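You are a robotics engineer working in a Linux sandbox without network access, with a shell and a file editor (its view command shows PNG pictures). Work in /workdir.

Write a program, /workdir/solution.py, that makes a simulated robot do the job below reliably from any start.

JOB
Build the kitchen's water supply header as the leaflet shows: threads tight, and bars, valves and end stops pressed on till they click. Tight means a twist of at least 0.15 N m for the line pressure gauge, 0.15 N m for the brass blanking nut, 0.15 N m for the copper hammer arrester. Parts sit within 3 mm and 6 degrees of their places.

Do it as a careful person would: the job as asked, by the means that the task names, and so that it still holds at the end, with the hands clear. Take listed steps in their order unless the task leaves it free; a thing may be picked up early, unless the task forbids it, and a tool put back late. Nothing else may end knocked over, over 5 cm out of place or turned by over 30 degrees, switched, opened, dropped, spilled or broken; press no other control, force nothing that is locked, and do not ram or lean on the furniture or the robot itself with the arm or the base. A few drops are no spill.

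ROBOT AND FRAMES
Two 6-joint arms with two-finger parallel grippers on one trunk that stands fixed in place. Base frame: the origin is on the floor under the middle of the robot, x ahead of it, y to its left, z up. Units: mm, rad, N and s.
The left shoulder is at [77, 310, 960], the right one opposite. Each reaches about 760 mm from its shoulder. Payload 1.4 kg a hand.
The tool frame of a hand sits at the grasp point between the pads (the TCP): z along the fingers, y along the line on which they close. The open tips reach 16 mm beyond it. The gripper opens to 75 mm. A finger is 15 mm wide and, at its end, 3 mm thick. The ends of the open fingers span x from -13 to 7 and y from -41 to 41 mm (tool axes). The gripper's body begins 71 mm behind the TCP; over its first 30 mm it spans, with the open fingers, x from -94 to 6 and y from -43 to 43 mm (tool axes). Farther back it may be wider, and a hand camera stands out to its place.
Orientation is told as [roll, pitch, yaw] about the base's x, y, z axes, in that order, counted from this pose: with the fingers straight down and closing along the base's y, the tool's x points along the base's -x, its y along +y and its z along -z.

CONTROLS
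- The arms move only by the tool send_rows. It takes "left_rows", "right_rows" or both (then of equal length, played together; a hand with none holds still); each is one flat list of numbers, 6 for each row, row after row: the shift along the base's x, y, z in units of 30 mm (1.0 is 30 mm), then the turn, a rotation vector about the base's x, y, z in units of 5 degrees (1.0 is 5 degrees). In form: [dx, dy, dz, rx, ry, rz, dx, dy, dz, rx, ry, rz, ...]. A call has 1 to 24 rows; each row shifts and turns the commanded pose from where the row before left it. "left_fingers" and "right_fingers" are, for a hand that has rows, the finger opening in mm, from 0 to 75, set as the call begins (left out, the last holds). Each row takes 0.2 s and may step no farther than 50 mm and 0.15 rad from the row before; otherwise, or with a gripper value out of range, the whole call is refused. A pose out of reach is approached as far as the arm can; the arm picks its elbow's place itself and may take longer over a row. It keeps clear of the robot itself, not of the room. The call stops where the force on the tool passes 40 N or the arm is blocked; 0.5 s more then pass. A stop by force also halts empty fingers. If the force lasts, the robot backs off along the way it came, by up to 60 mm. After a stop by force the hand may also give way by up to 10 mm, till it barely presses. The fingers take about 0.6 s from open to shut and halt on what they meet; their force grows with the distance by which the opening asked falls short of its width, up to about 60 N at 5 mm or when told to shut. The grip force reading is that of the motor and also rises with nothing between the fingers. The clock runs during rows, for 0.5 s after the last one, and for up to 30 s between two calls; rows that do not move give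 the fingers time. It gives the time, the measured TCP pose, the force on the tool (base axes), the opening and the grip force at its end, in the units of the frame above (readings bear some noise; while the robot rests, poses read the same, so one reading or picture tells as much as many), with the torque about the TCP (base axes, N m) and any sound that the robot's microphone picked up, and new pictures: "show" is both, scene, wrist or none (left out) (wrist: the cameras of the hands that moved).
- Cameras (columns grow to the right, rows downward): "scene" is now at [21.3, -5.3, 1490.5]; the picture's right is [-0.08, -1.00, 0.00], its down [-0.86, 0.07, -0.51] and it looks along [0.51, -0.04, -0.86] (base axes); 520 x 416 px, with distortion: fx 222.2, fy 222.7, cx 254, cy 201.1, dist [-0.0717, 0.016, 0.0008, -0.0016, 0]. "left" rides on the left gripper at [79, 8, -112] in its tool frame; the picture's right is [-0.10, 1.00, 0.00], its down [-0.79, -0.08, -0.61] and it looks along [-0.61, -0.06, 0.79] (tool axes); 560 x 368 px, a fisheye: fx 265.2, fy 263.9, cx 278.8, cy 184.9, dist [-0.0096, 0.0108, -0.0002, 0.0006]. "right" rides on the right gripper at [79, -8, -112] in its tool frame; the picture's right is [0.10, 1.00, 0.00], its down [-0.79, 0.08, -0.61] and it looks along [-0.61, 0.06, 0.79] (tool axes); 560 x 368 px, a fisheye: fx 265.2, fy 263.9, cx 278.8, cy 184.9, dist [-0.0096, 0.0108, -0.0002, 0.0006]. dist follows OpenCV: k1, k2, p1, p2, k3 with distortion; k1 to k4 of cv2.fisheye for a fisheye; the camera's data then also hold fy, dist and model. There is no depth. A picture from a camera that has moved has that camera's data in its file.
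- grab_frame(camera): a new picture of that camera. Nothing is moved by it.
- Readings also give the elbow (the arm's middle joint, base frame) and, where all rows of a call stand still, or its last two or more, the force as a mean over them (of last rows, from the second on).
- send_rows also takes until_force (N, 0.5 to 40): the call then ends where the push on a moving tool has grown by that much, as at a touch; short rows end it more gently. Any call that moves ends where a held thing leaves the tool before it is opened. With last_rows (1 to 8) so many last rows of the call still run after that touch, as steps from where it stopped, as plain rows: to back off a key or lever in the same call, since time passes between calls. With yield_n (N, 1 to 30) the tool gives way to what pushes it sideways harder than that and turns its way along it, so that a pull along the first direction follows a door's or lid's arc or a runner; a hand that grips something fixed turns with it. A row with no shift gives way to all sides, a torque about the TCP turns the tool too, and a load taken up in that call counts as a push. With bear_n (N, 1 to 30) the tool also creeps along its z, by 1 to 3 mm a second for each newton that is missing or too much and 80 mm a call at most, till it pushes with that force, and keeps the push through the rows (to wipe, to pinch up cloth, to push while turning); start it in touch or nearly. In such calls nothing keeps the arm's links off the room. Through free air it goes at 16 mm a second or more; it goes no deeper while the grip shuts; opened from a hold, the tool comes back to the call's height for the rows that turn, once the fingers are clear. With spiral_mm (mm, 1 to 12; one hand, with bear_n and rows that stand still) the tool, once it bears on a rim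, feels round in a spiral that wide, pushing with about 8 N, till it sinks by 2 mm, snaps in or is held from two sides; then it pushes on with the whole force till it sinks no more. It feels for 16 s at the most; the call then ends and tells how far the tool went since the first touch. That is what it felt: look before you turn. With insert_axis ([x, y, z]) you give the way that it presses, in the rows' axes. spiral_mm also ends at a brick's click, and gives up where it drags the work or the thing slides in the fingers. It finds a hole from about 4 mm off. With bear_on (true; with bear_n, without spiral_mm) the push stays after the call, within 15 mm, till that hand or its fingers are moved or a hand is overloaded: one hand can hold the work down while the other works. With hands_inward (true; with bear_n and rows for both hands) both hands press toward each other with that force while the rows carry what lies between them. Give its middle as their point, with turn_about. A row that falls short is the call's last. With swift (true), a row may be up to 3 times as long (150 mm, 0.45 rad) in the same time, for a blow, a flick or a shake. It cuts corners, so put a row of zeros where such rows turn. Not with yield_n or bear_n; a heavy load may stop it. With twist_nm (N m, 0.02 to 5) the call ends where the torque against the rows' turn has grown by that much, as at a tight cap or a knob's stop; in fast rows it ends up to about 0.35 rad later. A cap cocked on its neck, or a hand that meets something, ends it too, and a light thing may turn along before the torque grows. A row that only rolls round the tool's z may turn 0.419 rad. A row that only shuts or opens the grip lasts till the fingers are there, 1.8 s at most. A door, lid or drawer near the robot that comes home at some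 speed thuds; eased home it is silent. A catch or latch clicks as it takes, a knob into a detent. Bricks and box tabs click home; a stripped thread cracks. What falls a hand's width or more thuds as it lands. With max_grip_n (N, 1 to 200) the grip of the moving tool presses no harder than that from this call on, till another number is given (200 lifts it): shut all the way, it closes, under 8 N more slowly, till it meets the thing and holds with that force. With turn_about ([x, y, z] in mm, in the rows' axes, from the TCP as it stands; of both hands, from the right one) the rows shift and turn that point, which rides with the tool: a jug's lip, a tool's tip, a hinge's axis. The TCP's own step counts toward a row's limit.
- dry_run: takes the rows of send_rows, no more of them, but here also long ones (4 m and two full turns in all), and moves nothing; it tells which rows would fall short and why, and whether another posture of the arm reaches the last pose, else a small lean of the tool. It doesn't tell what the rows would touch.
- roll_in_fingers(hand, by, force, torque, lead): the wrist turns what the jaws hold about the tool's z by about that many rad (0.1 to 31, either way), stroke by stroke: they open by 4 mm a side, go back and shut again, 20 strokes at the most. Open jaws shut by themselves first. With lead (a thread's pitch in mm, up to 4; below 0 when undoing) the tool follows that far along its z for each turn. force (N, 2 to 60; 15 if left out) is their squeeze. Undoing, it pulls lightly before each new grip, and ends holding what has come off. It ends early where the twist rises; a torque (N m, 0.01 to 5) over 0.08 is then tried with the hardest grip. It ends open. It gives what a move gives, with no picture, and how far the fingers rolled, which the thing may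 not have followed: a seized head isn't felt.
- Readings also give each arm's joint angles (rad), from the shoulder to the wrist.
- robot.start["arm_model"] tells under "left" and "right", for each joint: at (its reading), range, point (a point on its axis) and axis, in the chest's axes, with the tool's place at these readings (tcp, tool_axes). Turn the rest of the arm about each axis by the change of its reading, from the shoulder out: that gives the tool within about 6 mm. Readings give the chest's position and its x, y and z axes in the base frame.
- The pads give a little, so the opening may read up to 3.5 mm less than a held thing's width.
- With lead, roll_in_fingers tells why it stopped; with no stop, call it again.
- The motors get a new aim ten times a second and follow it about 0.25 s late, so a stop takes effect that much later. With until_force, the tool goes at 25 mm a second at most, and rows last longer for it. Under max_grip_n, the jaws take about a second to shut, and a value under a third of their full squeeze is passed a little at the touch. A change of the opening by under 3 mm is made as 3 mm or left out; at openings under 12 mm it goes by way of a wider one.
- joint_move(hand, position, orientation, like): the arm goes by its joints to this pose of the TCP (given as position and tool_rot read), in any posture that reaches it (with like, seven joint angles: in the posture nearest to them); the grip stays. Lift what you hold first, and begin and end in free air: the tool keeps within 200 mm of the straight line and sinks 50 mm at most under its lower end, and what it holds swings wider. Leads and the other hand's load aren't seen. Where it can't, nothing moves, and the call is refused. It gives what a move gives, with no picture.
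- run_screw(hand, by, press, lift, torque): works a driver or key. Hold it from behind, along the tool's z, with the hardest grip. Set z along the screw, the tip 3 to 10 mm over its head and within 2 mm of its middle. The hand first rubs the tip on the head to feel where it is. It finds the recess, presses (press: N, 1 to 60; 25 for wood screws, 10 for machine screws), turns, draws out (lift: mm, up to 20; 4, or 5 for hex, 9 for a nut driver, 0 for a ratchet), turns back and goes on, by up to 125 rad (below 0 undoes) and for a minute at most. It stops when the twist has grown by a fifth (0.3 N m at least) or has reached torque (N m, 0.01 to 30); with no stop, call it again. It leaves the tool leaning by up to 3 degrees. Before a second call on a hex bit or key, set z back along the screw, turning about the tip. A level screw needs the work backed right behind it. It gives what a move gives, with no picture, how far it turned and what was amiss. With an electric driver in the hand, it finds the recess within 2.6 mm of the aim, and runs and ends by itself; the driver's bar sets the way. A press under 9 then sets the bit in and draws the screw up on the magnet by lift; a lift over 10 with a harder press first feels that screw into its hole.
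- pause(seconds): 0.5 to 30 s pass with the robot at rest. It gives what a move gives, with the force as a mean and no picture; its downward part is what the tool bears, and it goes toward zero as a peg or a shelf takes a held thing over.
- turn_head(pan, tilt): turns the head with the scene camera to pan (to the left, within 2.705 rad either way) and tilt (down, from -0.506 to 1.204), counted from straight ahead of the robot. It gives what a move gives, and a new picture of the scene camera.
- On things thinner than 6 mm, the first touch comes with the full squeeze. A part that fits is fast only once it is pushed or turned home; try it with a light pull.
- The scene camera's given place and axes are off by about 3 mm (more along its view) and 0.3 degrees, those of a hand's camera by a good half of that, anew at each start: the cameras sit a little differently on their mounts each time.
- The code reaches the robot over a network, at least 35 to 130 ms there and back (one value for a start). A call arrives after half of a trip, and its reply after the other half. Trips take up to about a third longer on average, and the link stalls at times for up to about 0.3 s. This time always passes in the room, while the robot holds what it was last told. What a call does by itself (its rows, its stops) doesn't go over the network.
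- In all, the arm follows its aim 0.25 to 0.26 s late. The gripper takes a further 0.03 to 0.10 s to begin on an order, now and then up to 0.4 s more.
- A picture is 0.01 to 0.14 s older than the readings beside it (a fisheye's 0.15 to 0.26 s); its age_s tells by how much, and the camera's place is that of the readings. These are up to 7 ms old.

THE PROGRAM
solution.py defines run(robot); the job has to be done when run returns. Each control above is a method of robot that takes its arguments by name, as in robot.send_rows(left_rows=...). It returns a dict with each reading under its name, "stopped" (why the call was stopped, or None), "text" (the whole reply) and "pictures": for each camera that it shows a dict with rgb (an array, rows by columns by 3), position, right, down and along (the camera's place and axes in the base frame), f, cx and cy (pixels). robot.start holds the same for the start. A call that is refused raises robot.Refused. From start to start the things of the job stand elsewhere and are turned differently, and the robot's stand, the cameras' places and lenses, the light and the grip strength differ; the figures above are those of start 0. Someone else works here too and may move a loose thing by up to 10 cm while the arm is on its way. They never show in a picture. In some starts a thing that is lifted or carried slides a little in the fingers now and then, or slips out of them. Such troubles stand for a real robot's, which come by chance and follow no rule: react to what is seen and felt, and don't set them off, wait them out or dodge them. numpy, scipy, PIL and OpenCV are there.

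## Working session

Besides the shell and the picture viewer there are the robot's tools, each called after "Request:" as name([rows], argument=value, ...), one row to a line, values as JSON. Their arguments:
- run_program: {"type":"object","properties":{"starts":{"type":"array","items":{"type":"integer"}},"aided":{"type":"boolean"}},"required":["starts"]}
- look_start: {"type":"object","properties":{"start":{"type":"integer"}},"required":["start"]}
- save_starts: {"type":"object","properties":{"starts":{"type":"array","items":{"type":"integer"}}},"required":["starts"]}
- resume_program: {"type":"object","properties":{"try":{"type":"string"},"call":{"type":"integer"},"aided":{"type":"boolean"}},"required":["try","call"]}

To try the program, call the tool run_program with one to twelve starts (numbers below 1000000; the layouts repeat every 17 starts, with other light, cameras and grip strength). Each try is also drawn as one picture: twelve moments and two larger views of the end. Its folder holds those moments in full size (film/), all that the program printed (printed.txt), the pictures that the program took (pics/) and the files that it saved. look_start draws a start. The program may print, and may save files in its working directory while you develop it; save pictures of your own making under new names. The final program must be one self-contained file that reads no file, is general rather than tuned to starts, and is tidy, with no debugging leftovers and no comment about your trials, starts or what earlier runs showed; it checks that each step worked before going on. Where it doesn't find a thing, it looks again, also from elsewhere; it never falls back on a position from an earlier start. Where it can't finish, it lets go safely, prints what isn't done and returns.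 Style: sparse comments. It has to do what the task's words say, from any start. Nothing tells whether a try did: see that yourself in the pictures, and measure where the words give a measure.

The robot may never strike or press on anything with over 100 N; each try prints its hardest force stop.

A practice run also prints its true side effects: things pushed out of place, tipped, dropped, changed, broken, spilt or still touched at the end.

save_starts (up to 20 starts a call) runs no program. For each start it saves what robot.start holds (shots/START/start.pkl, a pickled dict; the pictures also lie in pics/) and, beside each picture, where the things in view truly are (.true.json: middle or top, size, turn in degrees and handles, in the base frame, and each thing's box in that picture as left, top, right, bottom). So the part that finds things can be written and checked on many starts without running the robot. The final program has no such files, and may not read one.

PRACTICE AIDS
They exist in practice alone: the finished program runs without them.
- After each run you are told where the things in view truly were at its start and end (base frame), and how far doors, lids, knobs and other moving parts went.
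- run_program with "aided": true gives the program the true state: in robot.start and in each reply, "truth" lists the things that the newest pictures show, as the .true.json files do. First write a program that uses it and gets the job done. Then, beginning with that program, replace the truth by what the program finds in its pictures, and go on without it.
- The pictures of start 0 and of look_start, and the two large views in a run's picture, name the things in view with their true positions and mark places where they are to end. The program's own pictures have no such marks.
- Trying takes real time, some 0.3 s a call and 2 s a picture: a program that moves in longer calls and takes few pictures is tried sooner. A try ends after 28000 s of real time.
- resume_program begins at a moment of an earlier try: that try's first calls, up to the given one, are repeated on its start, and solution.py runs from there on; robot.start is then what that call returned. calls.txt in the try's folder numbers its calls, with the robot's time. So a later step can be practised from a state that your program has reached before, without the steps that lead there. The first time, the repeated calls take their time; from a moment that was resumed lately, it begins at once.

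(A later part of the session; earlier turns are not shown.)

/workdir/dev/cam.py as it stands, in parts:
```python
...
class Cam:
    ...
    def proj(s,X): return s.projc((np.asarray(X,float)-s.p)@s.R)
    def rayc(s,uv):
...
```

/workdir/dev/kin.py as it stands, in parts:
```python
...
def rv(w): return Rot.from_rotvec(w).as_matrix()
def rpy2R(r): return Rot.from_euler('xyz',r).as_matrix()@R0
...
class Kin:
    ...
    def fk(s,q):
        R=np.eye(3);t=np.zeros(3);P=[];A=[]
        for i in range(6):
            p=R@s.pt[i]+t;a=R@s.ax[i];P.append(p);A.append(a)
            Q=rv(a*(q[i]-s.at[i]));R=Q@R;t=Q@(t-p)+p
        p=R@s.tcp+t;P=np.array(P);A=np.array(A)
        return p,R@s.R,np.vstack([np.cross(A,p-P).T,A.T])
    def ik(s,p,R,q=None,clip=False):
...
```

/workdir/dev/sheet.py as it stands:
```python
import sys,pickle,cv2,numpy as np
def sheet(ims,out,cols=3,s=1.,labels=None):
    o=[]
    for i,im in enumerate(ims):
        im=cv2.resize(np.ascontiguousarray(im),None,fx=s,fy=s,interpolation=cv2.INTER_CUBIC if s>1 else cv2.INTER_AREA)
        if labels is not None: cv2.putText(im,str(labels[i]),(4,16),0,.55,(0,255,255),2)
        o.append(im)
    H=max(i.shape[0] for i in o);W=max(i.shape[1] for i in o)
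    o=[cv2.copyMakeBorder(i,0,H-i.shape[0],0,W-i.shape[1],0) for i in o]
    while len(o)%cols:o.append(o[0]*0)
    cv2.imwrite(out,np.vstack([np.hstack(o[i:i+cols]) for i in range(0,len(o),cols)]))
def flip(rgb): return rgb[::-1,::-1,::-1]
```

View /workdir/v/a.png

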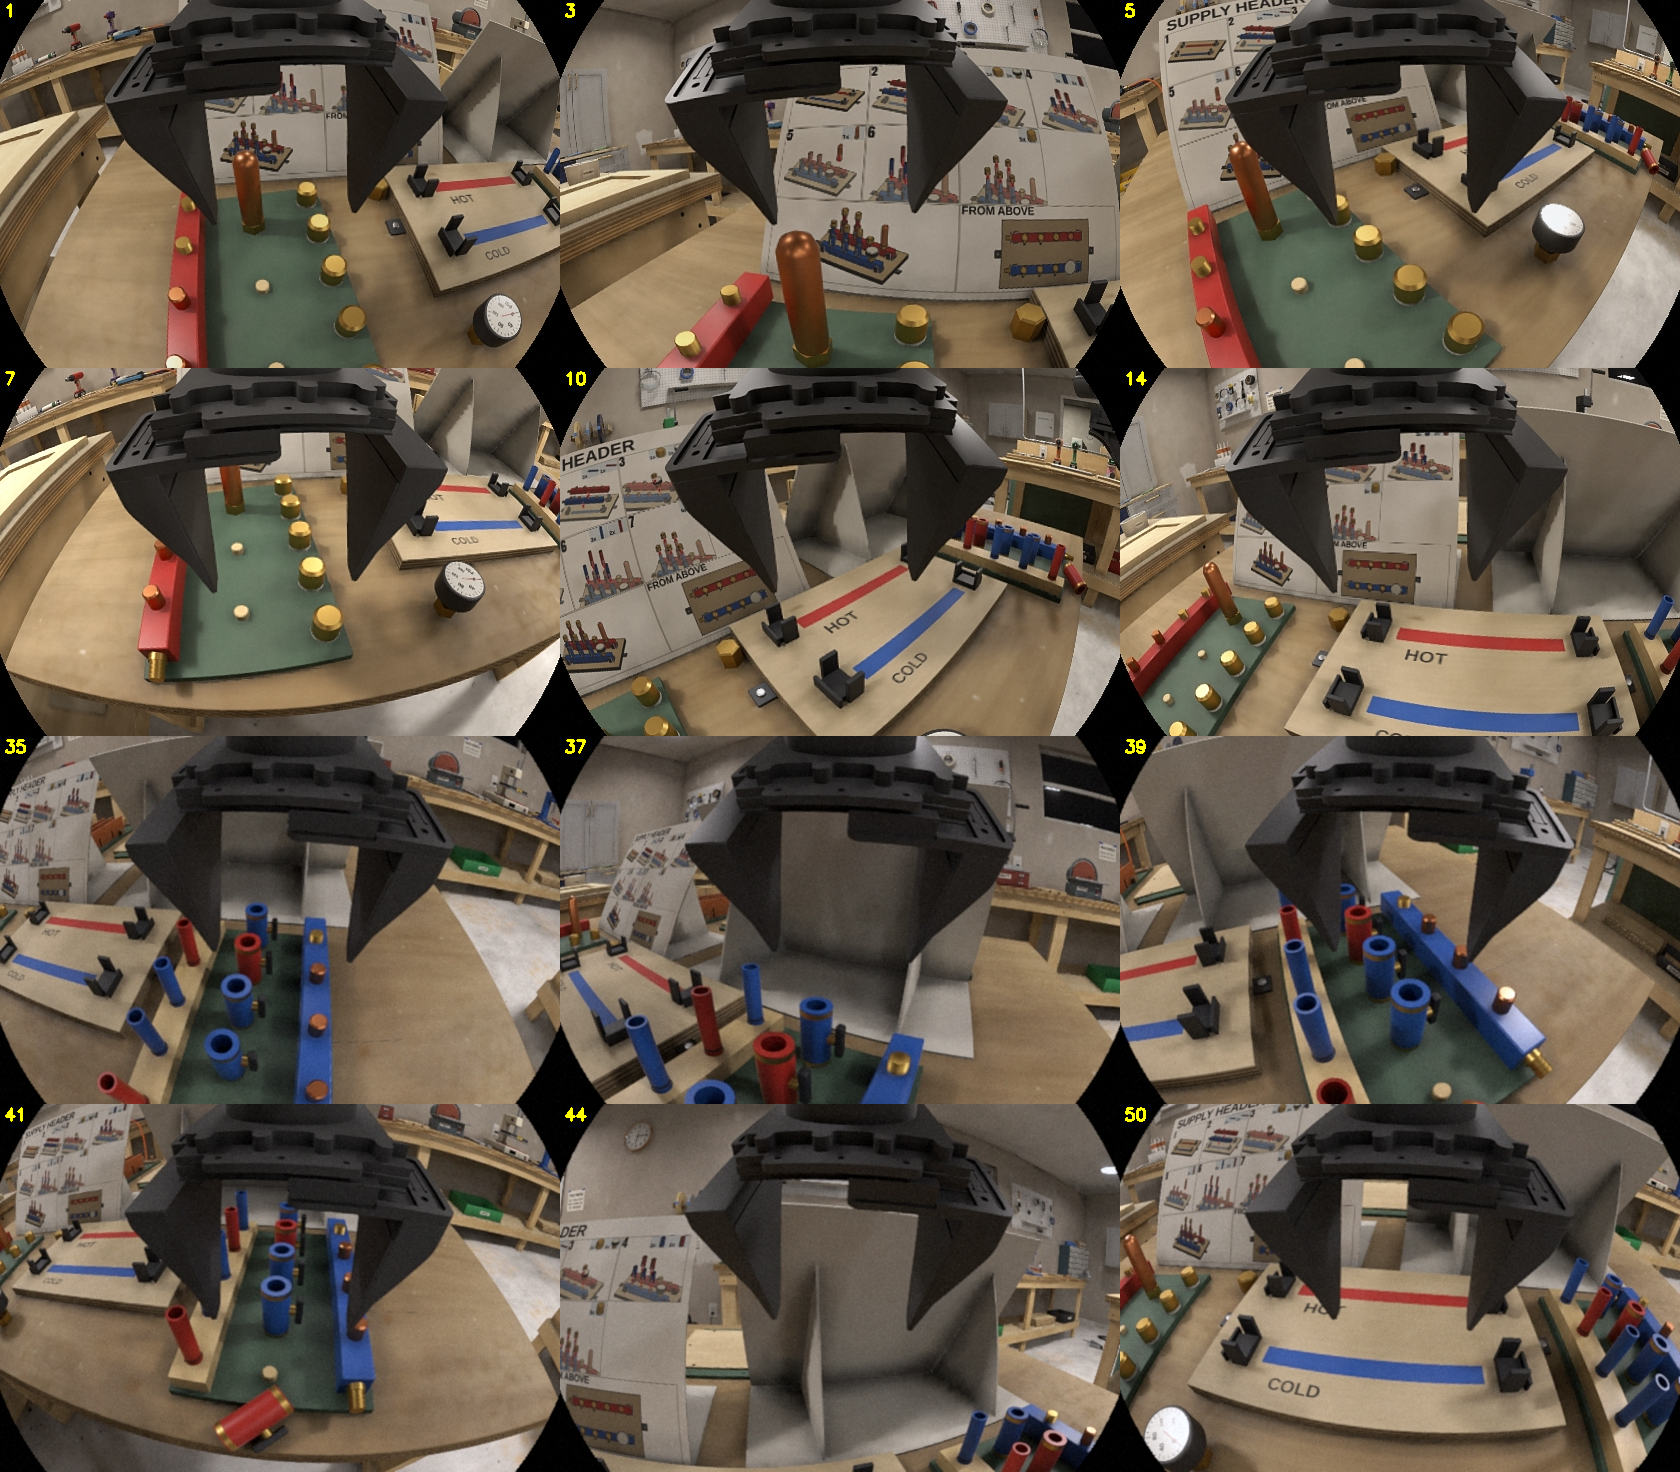

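```bash
cd /workdir; cat > dev/sfm.py <<'E'
import sys,pickle,numpy as np,cv2,itertools
from cam import Cam
from kin import *
from scipy.sparse import coo_matrix
from scipy.sparse.linalg import spsolve
import scipy.sparse as sp
def gripmask(ims):
    g=np.array([cv2.GaussianBlur(cv2.cvtColor(i,cv2.COLOR_RGB2GRAY),(0,0),1) for i in ims]).astype(float)
    m=np.percentile(g,70,axis=0)<75
    return ~(cv2.dilate(m.astype(np.uint8),np.ones((13,13)))>0)
def skew(v):
    S=np.zeros(v.shape[:-1]+(3,3));S[...,0,1]=-v[...,2];S[...,0,2]=v[...,1];S[...,1,0]=v[...,2];S[...,1,2]=-v[...,0];S[...,2,0]=-v[...,1];S[...,2,1]=v[...,0];return S
def main(path):
    L=pickle.load(open(path+'/log.pkl','rb'))['log'];C=[Cam(l['pic']) for l in L];n=len(C)
    M={h:gripmask([c.rgb for c,l in zip(C,L) if l['cam']==h]) for h in set(l['cam'] for l in L)}
    sift=cv2.SIFT_create(1500,contrastThreshold=.02);F=[]
    for c,l in zip(C,L):
        k,d=sift.detectAndCompute(cv2.cvtColor(c.rgb,cv2.COLOR_RGB2GRAY),M[l['cam']].astype(np.uint8))
        d=np.sqrt(d/d.sum(1,keepdims=True));uv=np.array([x.pt for x in k])-.25;F.append((uv,d,c.rayc(uv)))
    par={}
    def find(a):
        while par.setdefault(a,a)!=a: par[a]=par[par[a]];a=par[a]
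        return a
    for i,j in itertools.combinations(range(n),2):
        S=F[i][1]@F[j][1].T;b=S.argmax(1);s1=S.max(1);ok=S.argmax(0)[b]==np.arange(len(b));S[np.arange(len(b)),b]=-1;s2=S.max(1)
        ok&=np.sqrt(2-2*s1+1e-6)<.75*np.sqrt(2-2*s2+1e-6);a=np.where(ok)[0];b=b[ok]
        if len(a)<20:continue
        x=F[i][2][a];y=F[j][2][b];g=(x[:,2]>.3)&(y[:,2]>.3);a,b,x,y=a[g],b[g],x[g],y[g]
        if len(a)<20:continue
        E,m=cv2.findEssentialMat(x[:,:2]/x[:,2:],y[:,:2]/y[:,2:],np.eye(3),cv2.USAC_MAGSAC,.999,.004)
        if m is None or m.sum()<15:continue
        for u,v in zip(a[m[:,0]>0],b[m[:,0]>0]): par[find((i,u))]=find((j,v))
    T={}
    for a in list(par):T.setdefault(find(a),[]).append(a)
    T=[t for t in T.values() if len(t)>=3 and len(set(a for a,_ in t))==len(t)]
    ci=np.array([a for t in T for a,_ in t]);pi=np.array([k for k,t in enumerate(T) for _ in t]);ob=np.array([F[a][2][b] for t in T for a,b in t])
    P0=np.array([c.p for c in C]);Q0=np.array([c.R for c in C]);P=P0.copy();Q=Q0.copy();m=len(T)
    d=np.einsum('nij,nj->ni',Q[ci],ob);A=np.eye(3)-d[:,:,None]*d[:,None,:];AA=np.zeros((m,3,3));bb=np.zeros((m,3))
    np.add.at(AA,pi,A);np.add.at(bb,pi,np.einsum('nij,nj->ni',A,P[ci]))
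    md=np.zeros((m,3));np.add.at(md,pi,P[ci]+500*d);md/=np.bincount(pi)[:,None]
    X=np.linalg.solve(AA+.01*np.eye(3),(bb+.01*md)[...,None])[...,0]
    for it in range(60):
        d=np.einsum('nij,nj->ni',Q[ci],ob);V=X[pi]-P[ci];ds=np.linalg.norm(V,axis=1);u=V/ds[:,None]
        r=(u-d)*265;e=np.linalg.norm(r,axis=1);sc=max(.5,15*.85**it);w=1/(1+(e/sc)**2)/max(sc,.5)**2*2
        Jx=(np.eye(3)-u[:,:,None]*u[:,None,:])*(265/ds)[:,None,None];Jc=np.concatenate([-Jx,skew(d)*265],2)
        U=np.zeros((n,6,6));Vv=np.zeros((m,3,3));gc=np.zeros((n,6));gx=np.zeros((m,3))
        np.add.at(U,ci,w[:,None,None]*Jc.transpose(0,2,1)@Jc);np.add.at(Vv,pi,w[:,None,None]*Jx.transpose(0,2,1)@Jx)
        np.add.at(gc,ci,w[:,None]*np.einsum('nij,ni->nj',Jc,r));np.add.at(gx,pi,w[:,None]*np.einsum('nij,ni->nj',Jx,r))
        pw=np.array([1/10**2]*3+[1/.06**2]*3);U+=np.diag(pw);gc+=pw*np.c_[P-P0,Rot.from_matrix(Q@Q0.transpose(0,2,1)).as_rotvec()]
        dist=np.bincount(pi,ds)/np.bincount(pi);Vv+=np.eye(3)*(1/(.3*dist)**2)[:,None,None];Vi=np.linalg.inv(Vv)
        W=w[:,None,None]*Jc.transpose(0,2,1)@Jx
        Ws=coo_matrix((W.ravel(),(np.broadcast_to(ci[:,None,None]*6+np.arange(6)[:,None],W.shape).ravel(),np.broadcast_to(pi[:,None,None]*3+np.arange(3),W.shape).ravel())),shape=(6*n,3*m)).tocsr()
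        Vs=sp.bsr_matrix((Vi,np.arange(m),np.arange(m+1))).tocsr();WV=Ws@Vs
        S=sp.block_diag(U).toarray()-(WV@Ws.T).toarray();dc=-np.linalg.solve(S,gc.ravel()-WV@gx.ravel());dx=-Vs@(gx.ravel()+Ws.T@dc)
        dc=dc.reshape(n,6);P+=dc[:,:3];Q=rv(dc[:,3:])@Q;X+=dx.reshape(m,3)
    print('tracks',m,'obs',len(e),'med',np.median(e),'inl',(e<1.5).mean(),'per cam min',np.bincount(ci[e<1.5],minlength=n).min())
    cov=np.linalg.inv(S)
    pickle.dump(dict(P=P,Q=Q,X=X,ci=ci,pi=pi,ob=ob,e=e,S=S),open(path+'/sfm.pkl','wb'))
    return L,P,Q,P0,Q0,np.bincount(ci[e<1.5],minlength=n)
if __name__=='__main__':
    L,P,Q,P0,Q0,cnt=main(sys.argv[1]);np.set_printoptions(precision=1,suppress=True,linewidth=200)
    for i in range(0,len(L),3):print(i,cnt[i],P[i]-P0[i],np.degrees(Rot.from_matrix(Q0[i].T@Q[i]).as_rotvec()))
E
cd dev; time python3 sfm.py ../runs/004_start0;  python3 sfm.py ../runs/004_start14 | head -1
```

```text
tracks 2658 obs 16611 med 0.2565712739139659 inl 0.9018722533261092 per cam min 16
0 58 [ 1.4 -0.2 -0.2] [ 1.   1.2 -1.4]
3 176 [ 1.5  1.7 -0.4] [ 1.3  1.6 -0.7]
6 122 [ 1.3 -0.4 -0.2] [ 1.3  1.3 -0.9]
9 251 [ 3.1 -0.  -1.4] [ 1.5  1.3 -0.3]
12 311 [ 1.7  0.3 -1.1] [ 1.2  1.6 -0.3]
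15 219 [ 2.8 -1.7 -0.3] [ 1.7  1.6 -0.4]
18 234 [ 6.4  1.6 -2.2] [1.2 2.1 0. ]
21 223 [-0.1 -2.4  0.4] [ 1.6  1.4 -1.4]
24 106 [ 2.1 -0.1 -1. ] [ 2.   1.6 -1.2]
27 192 [ 1.  -2.6 -0.5] [ 1.6  1.2 -1.3]
30 244 [ 0.7 -2.5  0.5] [ 1.7  1.4 -1.1]
33 267 [ 6.   4.5 -2.1] [0.1 1.8 0.7]
36 242 [-0.7 -1.1  2.5] [-1.  -0.7  0.6]
39 60 [ 0.5 -2.6  0.3] [-1.4 -0.3  1. ]
42 427 [-3.5  1.7 -0.8] [-1.6 -0.5  0.6]
45 293 [-2.7  0.7  0.6] [-1.2 -0.7  0.3]
48 311 [-5.7 -2.4  1.8] [-0.3 -0.9 -0.5]
51 287 [-2.5  1.6  0.3] [-1.4 -0.3  0.9]
54 294 [-6.1 -0.9  0.3] [-0.6 -0.5  0.2]
57 434 [-3.8  1.1  0.5] [-1.4 -0.7  0.4]
60 244 [-3.3  1.5  1.2] [-1.1 -0.4  0.4]
63 263 [-5.6  0.6  0.7] [-0.8 -0.9 -0.3]
66 286 [-5.4 -0.7  0.8] [-0.9 -1.  -0.3]
tracks 2790 obs 17127 med 0.2572730272923866 inl 0.8862030711741694 per cam min 25
real	0m39.101s
user	1m7.923s
sys	0m1.120s
```

```bash
cd /workdir/dev; cat > kfit.py <<'E'
import sys,pickle,numpy as np
from cam import Cam
from kin import *
from scipy.optimize import least_squares
np.set_printoptions(precision=2,suppress=True,linewidth=200)
def load(path):
    D=pickle.load(open(path+'/log.pkl','rb'));S=pickle.load(open(path+'/sfm.pkl','rb'));return D,S
def grav(k,q):
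    p,R,J=k.fk(q)
    # joint points
    A=J[3:].T;out=[]
    Rr=np.eye(3);t=np.zeros(3);P=[]
    for i in range(6):
        pp=Rr@k.pt[i]+t;a=Rr@k.ax[i];P.append(pp);Q=rv(a*(q[i]-k.at[i]));Rr=Q@Rr;t=Q@(t-pp)+pp
    com=[(1,(P[1]+P[2])/2,1.2),(2,(P[2]+P[3])/2,1.),(3,(P[3]+P[4])/2,.4),(4,P[5],.4),(5,p+R@[-35,0,-95],.7)]
    return np.array([sum(np.cross(c-P[i],[0,0,-9.81e-3*m])@A[i] for j,c,m in com if j>=i) for i in range(6)])
def fit(path,mode,verbose=True):
    D,S=load(path);L=D['log'];K={h:Kin(D['start'],h) for h in('left','right')}
    cnt=np.bincount(S['ci'][S['e']<1.5],minlength=len(L))
    rows=[];prev={}
    for i,l in enumerate(L):
        h=l['h'];k=K[h];q=np.array(l['r'][h+'_joint angles'])[k.idx];c=Cam(l['pic'])
        p=np.array(l['r'][h+'_position']);R=rpy2R(l['r'][h+'_tool_rot'])
        q2,_=k.ik(p,R,q)
        dq=q-prev.get(h,k.at);prev[h]=q
        if cnt[i]>100: rows.append((i,h=='right',k,q2,R.T@(c.p-p),R.T@c.R,grav(k,q),np.sign(dq)))
    mount={a:(np.mean([r[4] for r in rows if r[1]==a],0),Rot.from_matrix([r[5] for r in rows if r[1]==a]).mean().as_matrix()) for a in (False,True)}
    def res(x,raw=False):
        o=[];G=rv(x[3:6]/57.3);sc=1+x[6]/100;c0=np.array([500,0,800])
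        for i,a,k,q,_,_,g,sd in rows:
            y=x[7+30*a:37+30*a];tp,tR=mount[a]
            dq=y[:6]+('g' in mode)*y[12:18]*g+('d' in mode)*y[18:24]*sd+('s' in mode)*y[24:30]*np.tanh(g/.03)
            p,R,_=k.fk(q+dq/57.3);cp=p+R@(tp+y[6:9]);cR=R@rv(y[9:12]/57.3)@tR
            o.append(np.r_[(G@(S['P'][i]-c0)*sc+c0+x[:3]-cp),Rot.from_matrix(G@S['Q'][i]@cR.T).as_rotvec()*57.3])
        o=np.array(o)
        if raw:return o
        pr=np.r_[[1e-2]*7,np.tile(np.r_[[.5]*6,[.6]*3,[4]*3,[1]*6,[1]*6,[1]*6],2)]
        return np.r_[(o/[.5,.5,.5,.12,.12,.12]).ravel(),x*pr]
    r=least_squares(res,np.zeros(67),loss='soft_l1');o=res(r.x,True)
    print(mode,'rms',np.sqrt((o**2).mean(0)))
    if verbose:
        print('sim',r.x[:7])
        for a in (0,1):print(r.x[7+30*a:37+30*a].reshape(5,6))
    return r.x,rows,o,mount
if __name__=='__main__':
    for m in ('','g','gd','gds'): x,rows,o,mount=fit(sys.argv[1],m,m in('gds',))
    print(np.array([r[6] for r in rows]).std(0),np.array([r[6] for r in rows]).mean(0))
    print(mount)
    np.save(sys.argv[1]+'/kfit.npy',x)
E
OMP_NUM_THREADS=1 python3 kfit.py ../runs/004_start0 > /tmp/a.txt & OMP_NUM_THREADS=1 python3 kfit.py ../runs/004_start14 > /tmp/b.txt; wait; cat /tmp/a.txt /tmp/b.txt
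```

```text
 rms [0.47 0.75 0.49 0.07 0.09 0.11]
g rms [0.41 0.71 0.38 0.07 0.07 0.11]
gd rms [0.31 0.36 0.33 0.06 0.07 0.07]
gds rms [0.3  0.36 0.32 0.06 0.07 0.07]
sim [-6.48  7.63 -2.77  0.02  1.52  0.3  -0.54]
[[-0.81  0.15 -0.39  1.77  0.29  1.22]
 [-3.89  2.5   2.03 -0.05  0.09 -0.09]
 [-0.    0.04  0.06  0.14  0.37  0.  ]
 [-0.13 -0.01  0.01 -0.   -0.06 -0.01]
 [ 0.    0.04 -0.1   0.35  0.02  0.1 ]]
[[ 0.94  0.05 -0.16 -0.32  0.62  1.32]
 [-1.23  0.92 -4.19 -0.19  0.04 -0.02]
 [-0.    0.04  0.05  0.16  0.11 -0.  ]
 [-0.1  -0.01  0.01 -0.02 -0.05 -0.02]
 [-0.    0.01 -0.04  0.08  0.03 -0.12]]
[0.   1.63 0.28 0.28 0.13 0.  ] [ 0.   10.35  5.55  0.79 -0.04  0.  ]
{False: (array([  80.12,    7.13, -112.42]), array([[-0.1 , -0.79, -0.61],
       [ 1.  , -0.08, -0.06],
       [ 0.  , -0.61,  0.79]])), True: (array([  79.14,   -8.09, -112.16]), array([[ 0.1 , -0.79, -0.61],
       [ 1.  ,  0.08,  0.06],
       [ 0.  , -0.61,  0.79]]))}
 rms [2.22 0.9  0.48 0.1  0.16 0.11]
g rms [2.31 0.82 0.41 0.08 0.11 0.11]
gd rms [2.36 0.51 0.41 0.07 0.12 0.09]
gds rms [2.36 0.5  0.42 0.07 0.11 0.08]
sim [-14.4  -19.91  -8.35  -0.5    2.93   0.21   1.28]
[[ 1.59 -0.22  0.01  0.06 -0.11  3.64]
 [-2.76  1.55 -2.96  0.02 -0.05 -0.09]
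 [ 0.    0.05  0.08  0.16  0.14  0.02]
 [-0.11 -0.01  0.01  0.   -0.05 -0.03]
 [-0.   -0.06  0.    0.01  0.08  0.6 ]]
[[-2.23  0.16 -0.28  2.98 -1.59 -3.8 ]
 [ 1.43  0.21  1.1  -0.1  -0.17 -0.04]
 [ 0.    0.05  0.11  0.15  0.05 -0.  ]
 [-0.08 -0.04 -0.07 -0.01 -0.06 -0.02]
 [-0.    0.04 -0.07  1.73  0.09 -0.02]]
[0.   1.69 0.3  0.28 0.13 0.  ] [ 0.   10.35  5.55  0.79 -0.03  0.  ]
{False: (array([  80.14,    7.2 , -112.42]), array([[-0.1 , -0.79, -0.61],
       [ 1.  , -0.08, -0.06],
       [-0.  , -0.61,  0.79]])), True: (array([  78.74,   -8.16, -112.39]), array([[ 0.1 , -0.79, -0.61],
       [ 1.  ,  0.08,  0.06],
       [ 0.  , -0.61,  0.79]]))}
```

```bash
cd /workdir/dev; cat > world.py <<'E'
import pickle,numpy as np,cv2
from cam import Cam
from kin import *
from sheet import *
def cams(path):
    D=pickle.load(open(path+'/log.pkl','rb'));S=pickle.load(open(path+'/sfm.pkl','rb'));x=np.load(path+'/kfit.npy')
    G=rv(x[3:6]/57.3);sc=1+x[6]/100;c0=np.array([500,0,800]);C=[]
    for i,l in enumerate(D['log']):
        c=Cam(l['pic']);c.p=G@(S['P'][i]-c0)*sc+c0+x[:3];c.R=G@S['Q'][i];C.append(c)
    return D,C,(S['X']-c0)@G.T*sc+c0+x[:3]
def zoom(c,X,half=40,n=400):
    X=np.array(X,float);z=X-c.p;d=np.linalg.norm(z);z/=d;r=np.cross(z,[0,0,1]);r/=np.linalg.norm(r);dn=np.cross(z,r)
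    t=np.linspace(-half,half,n);P=X+t[None,:,None]*r+t[:,None,None]*dn
    uv=c.proj(P).astype(np.float32);return cv2.remap(c.rgb,uv[...,0],uv[...,1],cv2.INTER_CUBIC)[...,::-1]
def nearest(C,X,n=4):
    o=[]
    for i,c in enumerate(C):
        u=c.proj(X)
        if 50<u[0]<510 and 25<u[1]<140:o.append((np.linalg.norm(c.p-X),i))
    return [i for _,i in sorted(o)[:n]]
E
python3 - <<'E'
from world import *
D,C,X=cams('../runs/004_start0')
ims=[];lb=[]
for nm,P,h,n in (('clip',[495,130,775],35,2),('clipR',[495,-125,775],35,2),('valve',[479,-298,779],40,2),('lying',[319,-287,755],45,2),('stop',[420,274,763],25,1),('nut',[597,188,752],25,1),('arr',[560,358,800],65,1),('gauge',[385,135,770],45,1),('inlet',[325,406,765],35,1),('stub',[495,424,785],35,1),('pipe',[423,-226,787],50,1),('bar',[400,414,785],50,1)):
    for i in nearest(C,np.array(P),n): ims.append(zoom(C[i],P,h));lb.append(f'{nm} {i} +-{h}')
sheet(ims,'../v/a.png',4,1,lb)
E
```

```text
(no output)
```

View /workdir/v/a.png

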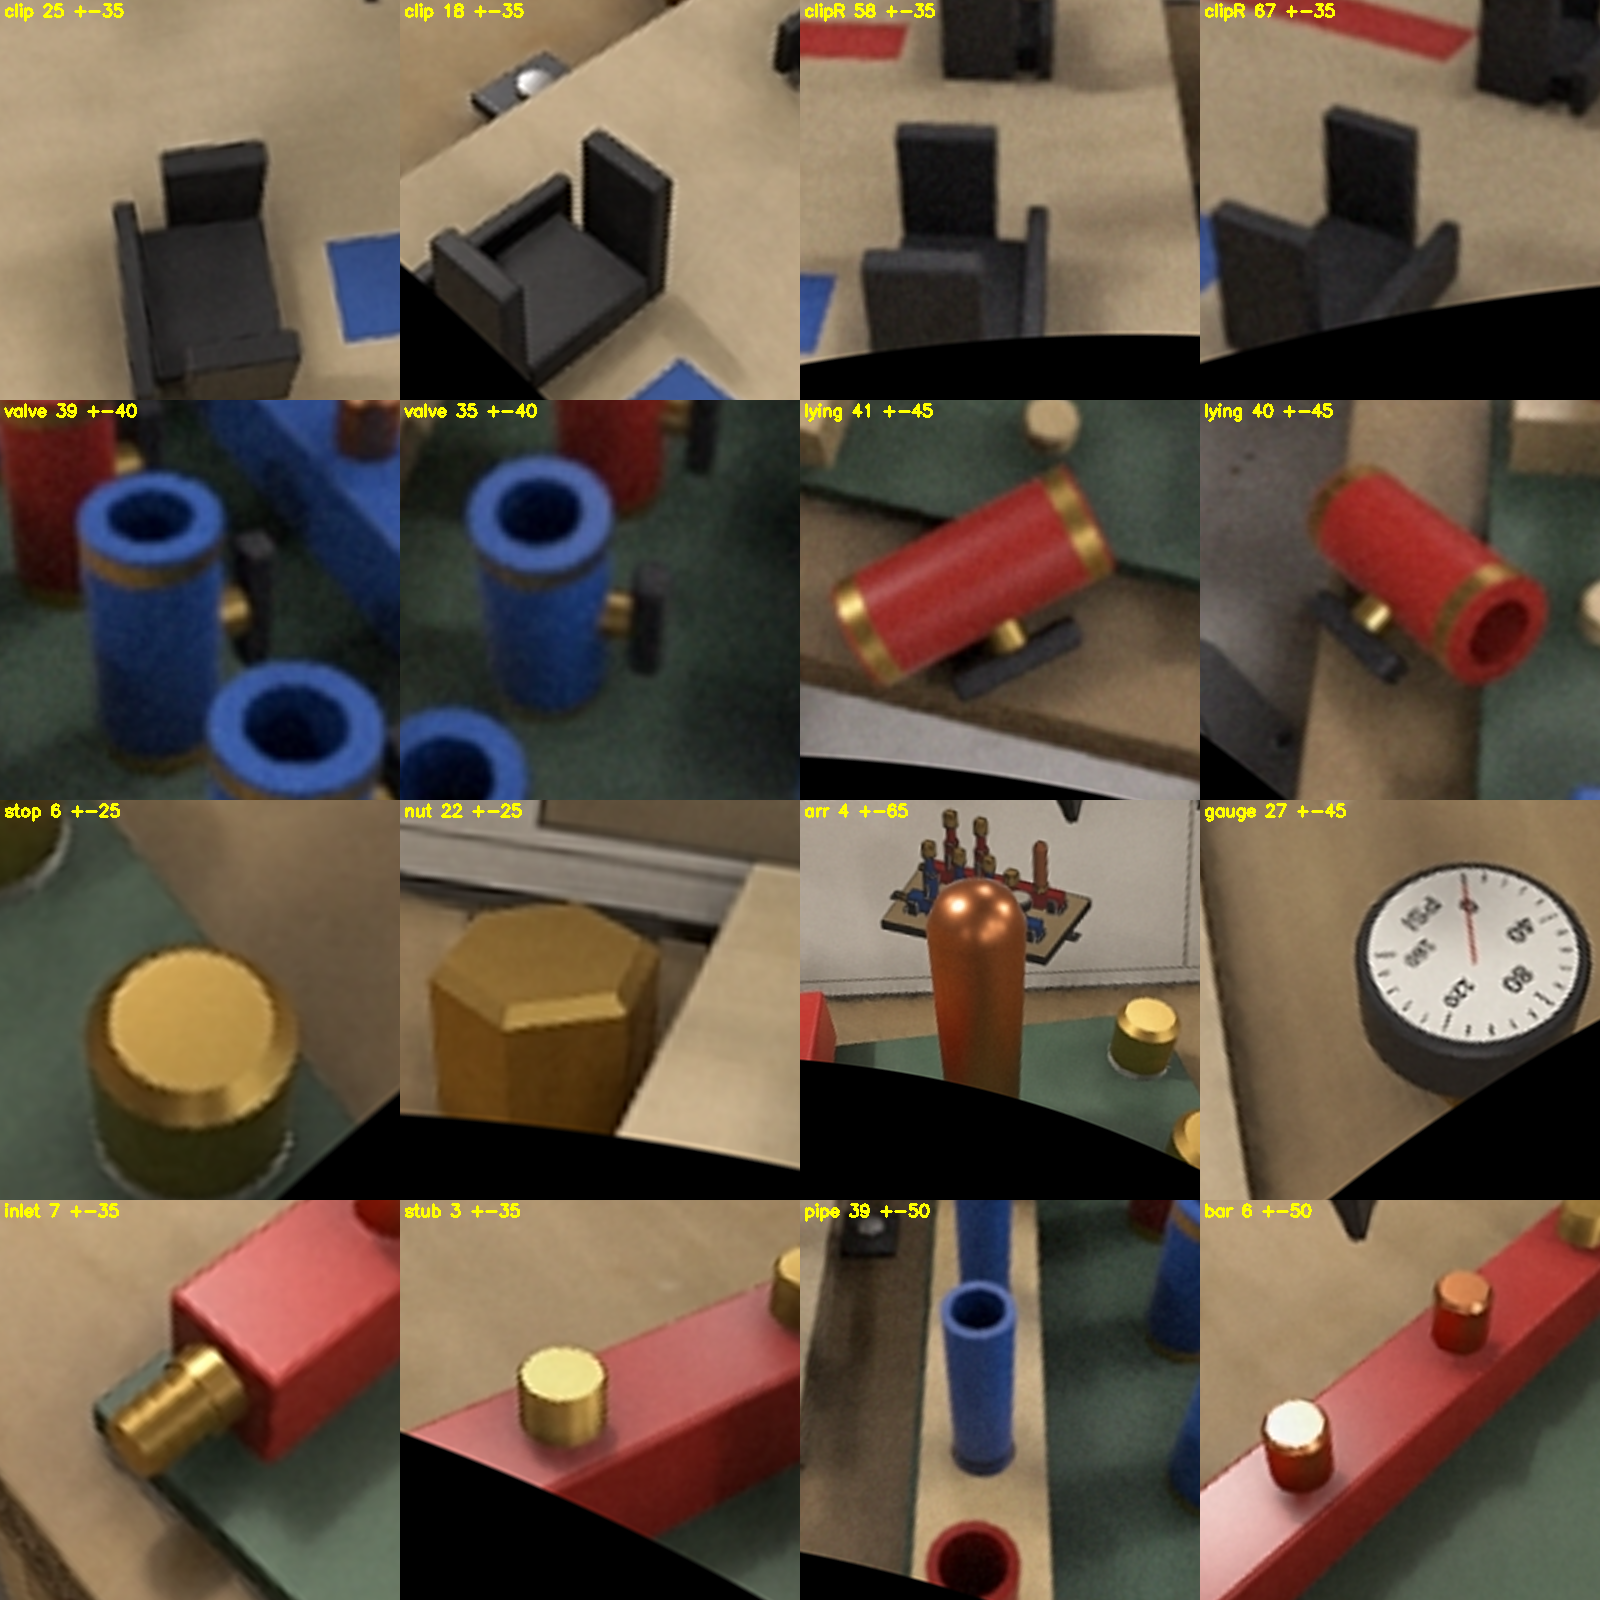

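```bash
cd /workdir/dev; cat >> world.py <<'E'
def plane(c,o,u,v,ru,rw,res=.2,step=10):
    us=np.arange(ru[0],ru[1],res);vs=np.arange(rw[1],rw[0],-res)
    P=np.array(o,float)+us[None,:,None]*np.array(u,float)+vs[:,None,None]*np.array(v,float)
    uv=c.proj(P).astype(np.float32);im=np.ascontiguousarray(cv2.remap(c.rgb,uv[...,0],uv[...,1],cv2.INTER_CUBIC)[...,::-1])
    im=(255*(im/255)**.7).astype(np.uint8);ov=im.copy()
    for a in range(int(np.ceil(ru[0]/step))*step,int(ru[1]),step):
        x=int((a-ru[0])/res);cv2.line(ov,(x,0),(x,9999),(255,255,0));cv2.putText(im,str(a),(x+1,im.shape[0]-3),0,.35,(255,255,255));cv2.putText(ov,str(a),(x+1,im.shape[0]-3),0,.35,(255,255,255))
    for a in range(int(np.ceil(rw[0]/step))*step,int(rw[1]),step):
        y=int((rw[1]-a)/res);cv2.line(ov,(0,y),(9999,y),(255,255,0));cv2.putText(im,str(a),(1,y-1),0,.35,(255,255,255));cv2.putText(ov,str(a),(1,y-1),0,.35,(255,255,255))
    return cv2.addWeighted(im,.7,ov,.3,0)
E
python3 - <<'E'
from world import *
D,C,X=cams('../runs/004_start0')
S=pickle.load(open('../runs/004_start0/sfm.pkl','rb'))
n=np.bincount(S['pi'][S['e']<.7],minlength=len(X));g=n>=6
for nm,b in (('board',(445,640,-100,100)),('table',(300,420,-200,80))):
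    m=g&(X[:,0]>b[0])&(X[:,0]<b[1])&(X[:,1]>b[2])&(X[:,1]<b[3])&(abs(X[:,2]-750)<25)
    print(nm,m.sum(),np.percentile(X[m,2],[20,50,80]) if m.sum() else '')
print([(i,np.round(C[i].p).tolist()) for i in nearest(C,np.array([450,0,755]),6)])
a=plane(C[0],[0,0,755],[0,-1,0],[1,0,0],(-220,220),(400,680),.5,20)
b=plane(C[50],[0,0,755],[0,-1,0],[1,0,0],(-220,220),(400,680),.3,10)
cv2.imwrite('../v/a.png',b)
E
```

```text
board 48 [754.58669527 754.91949262 755.98998058]
table 1 [738.69817891 738.69817891 738.69817891]
[(8, [494.0, 133.0, 871.0]), (50, [355.0, -24.0, 945.0]), (32, [320.0, 50.0, 924.0]), (59, [424.0, -106.0, 960.0]), (49, [416.0, -196.0, 883.0]), (67, [360.0, -202.0, 890.0])]
```

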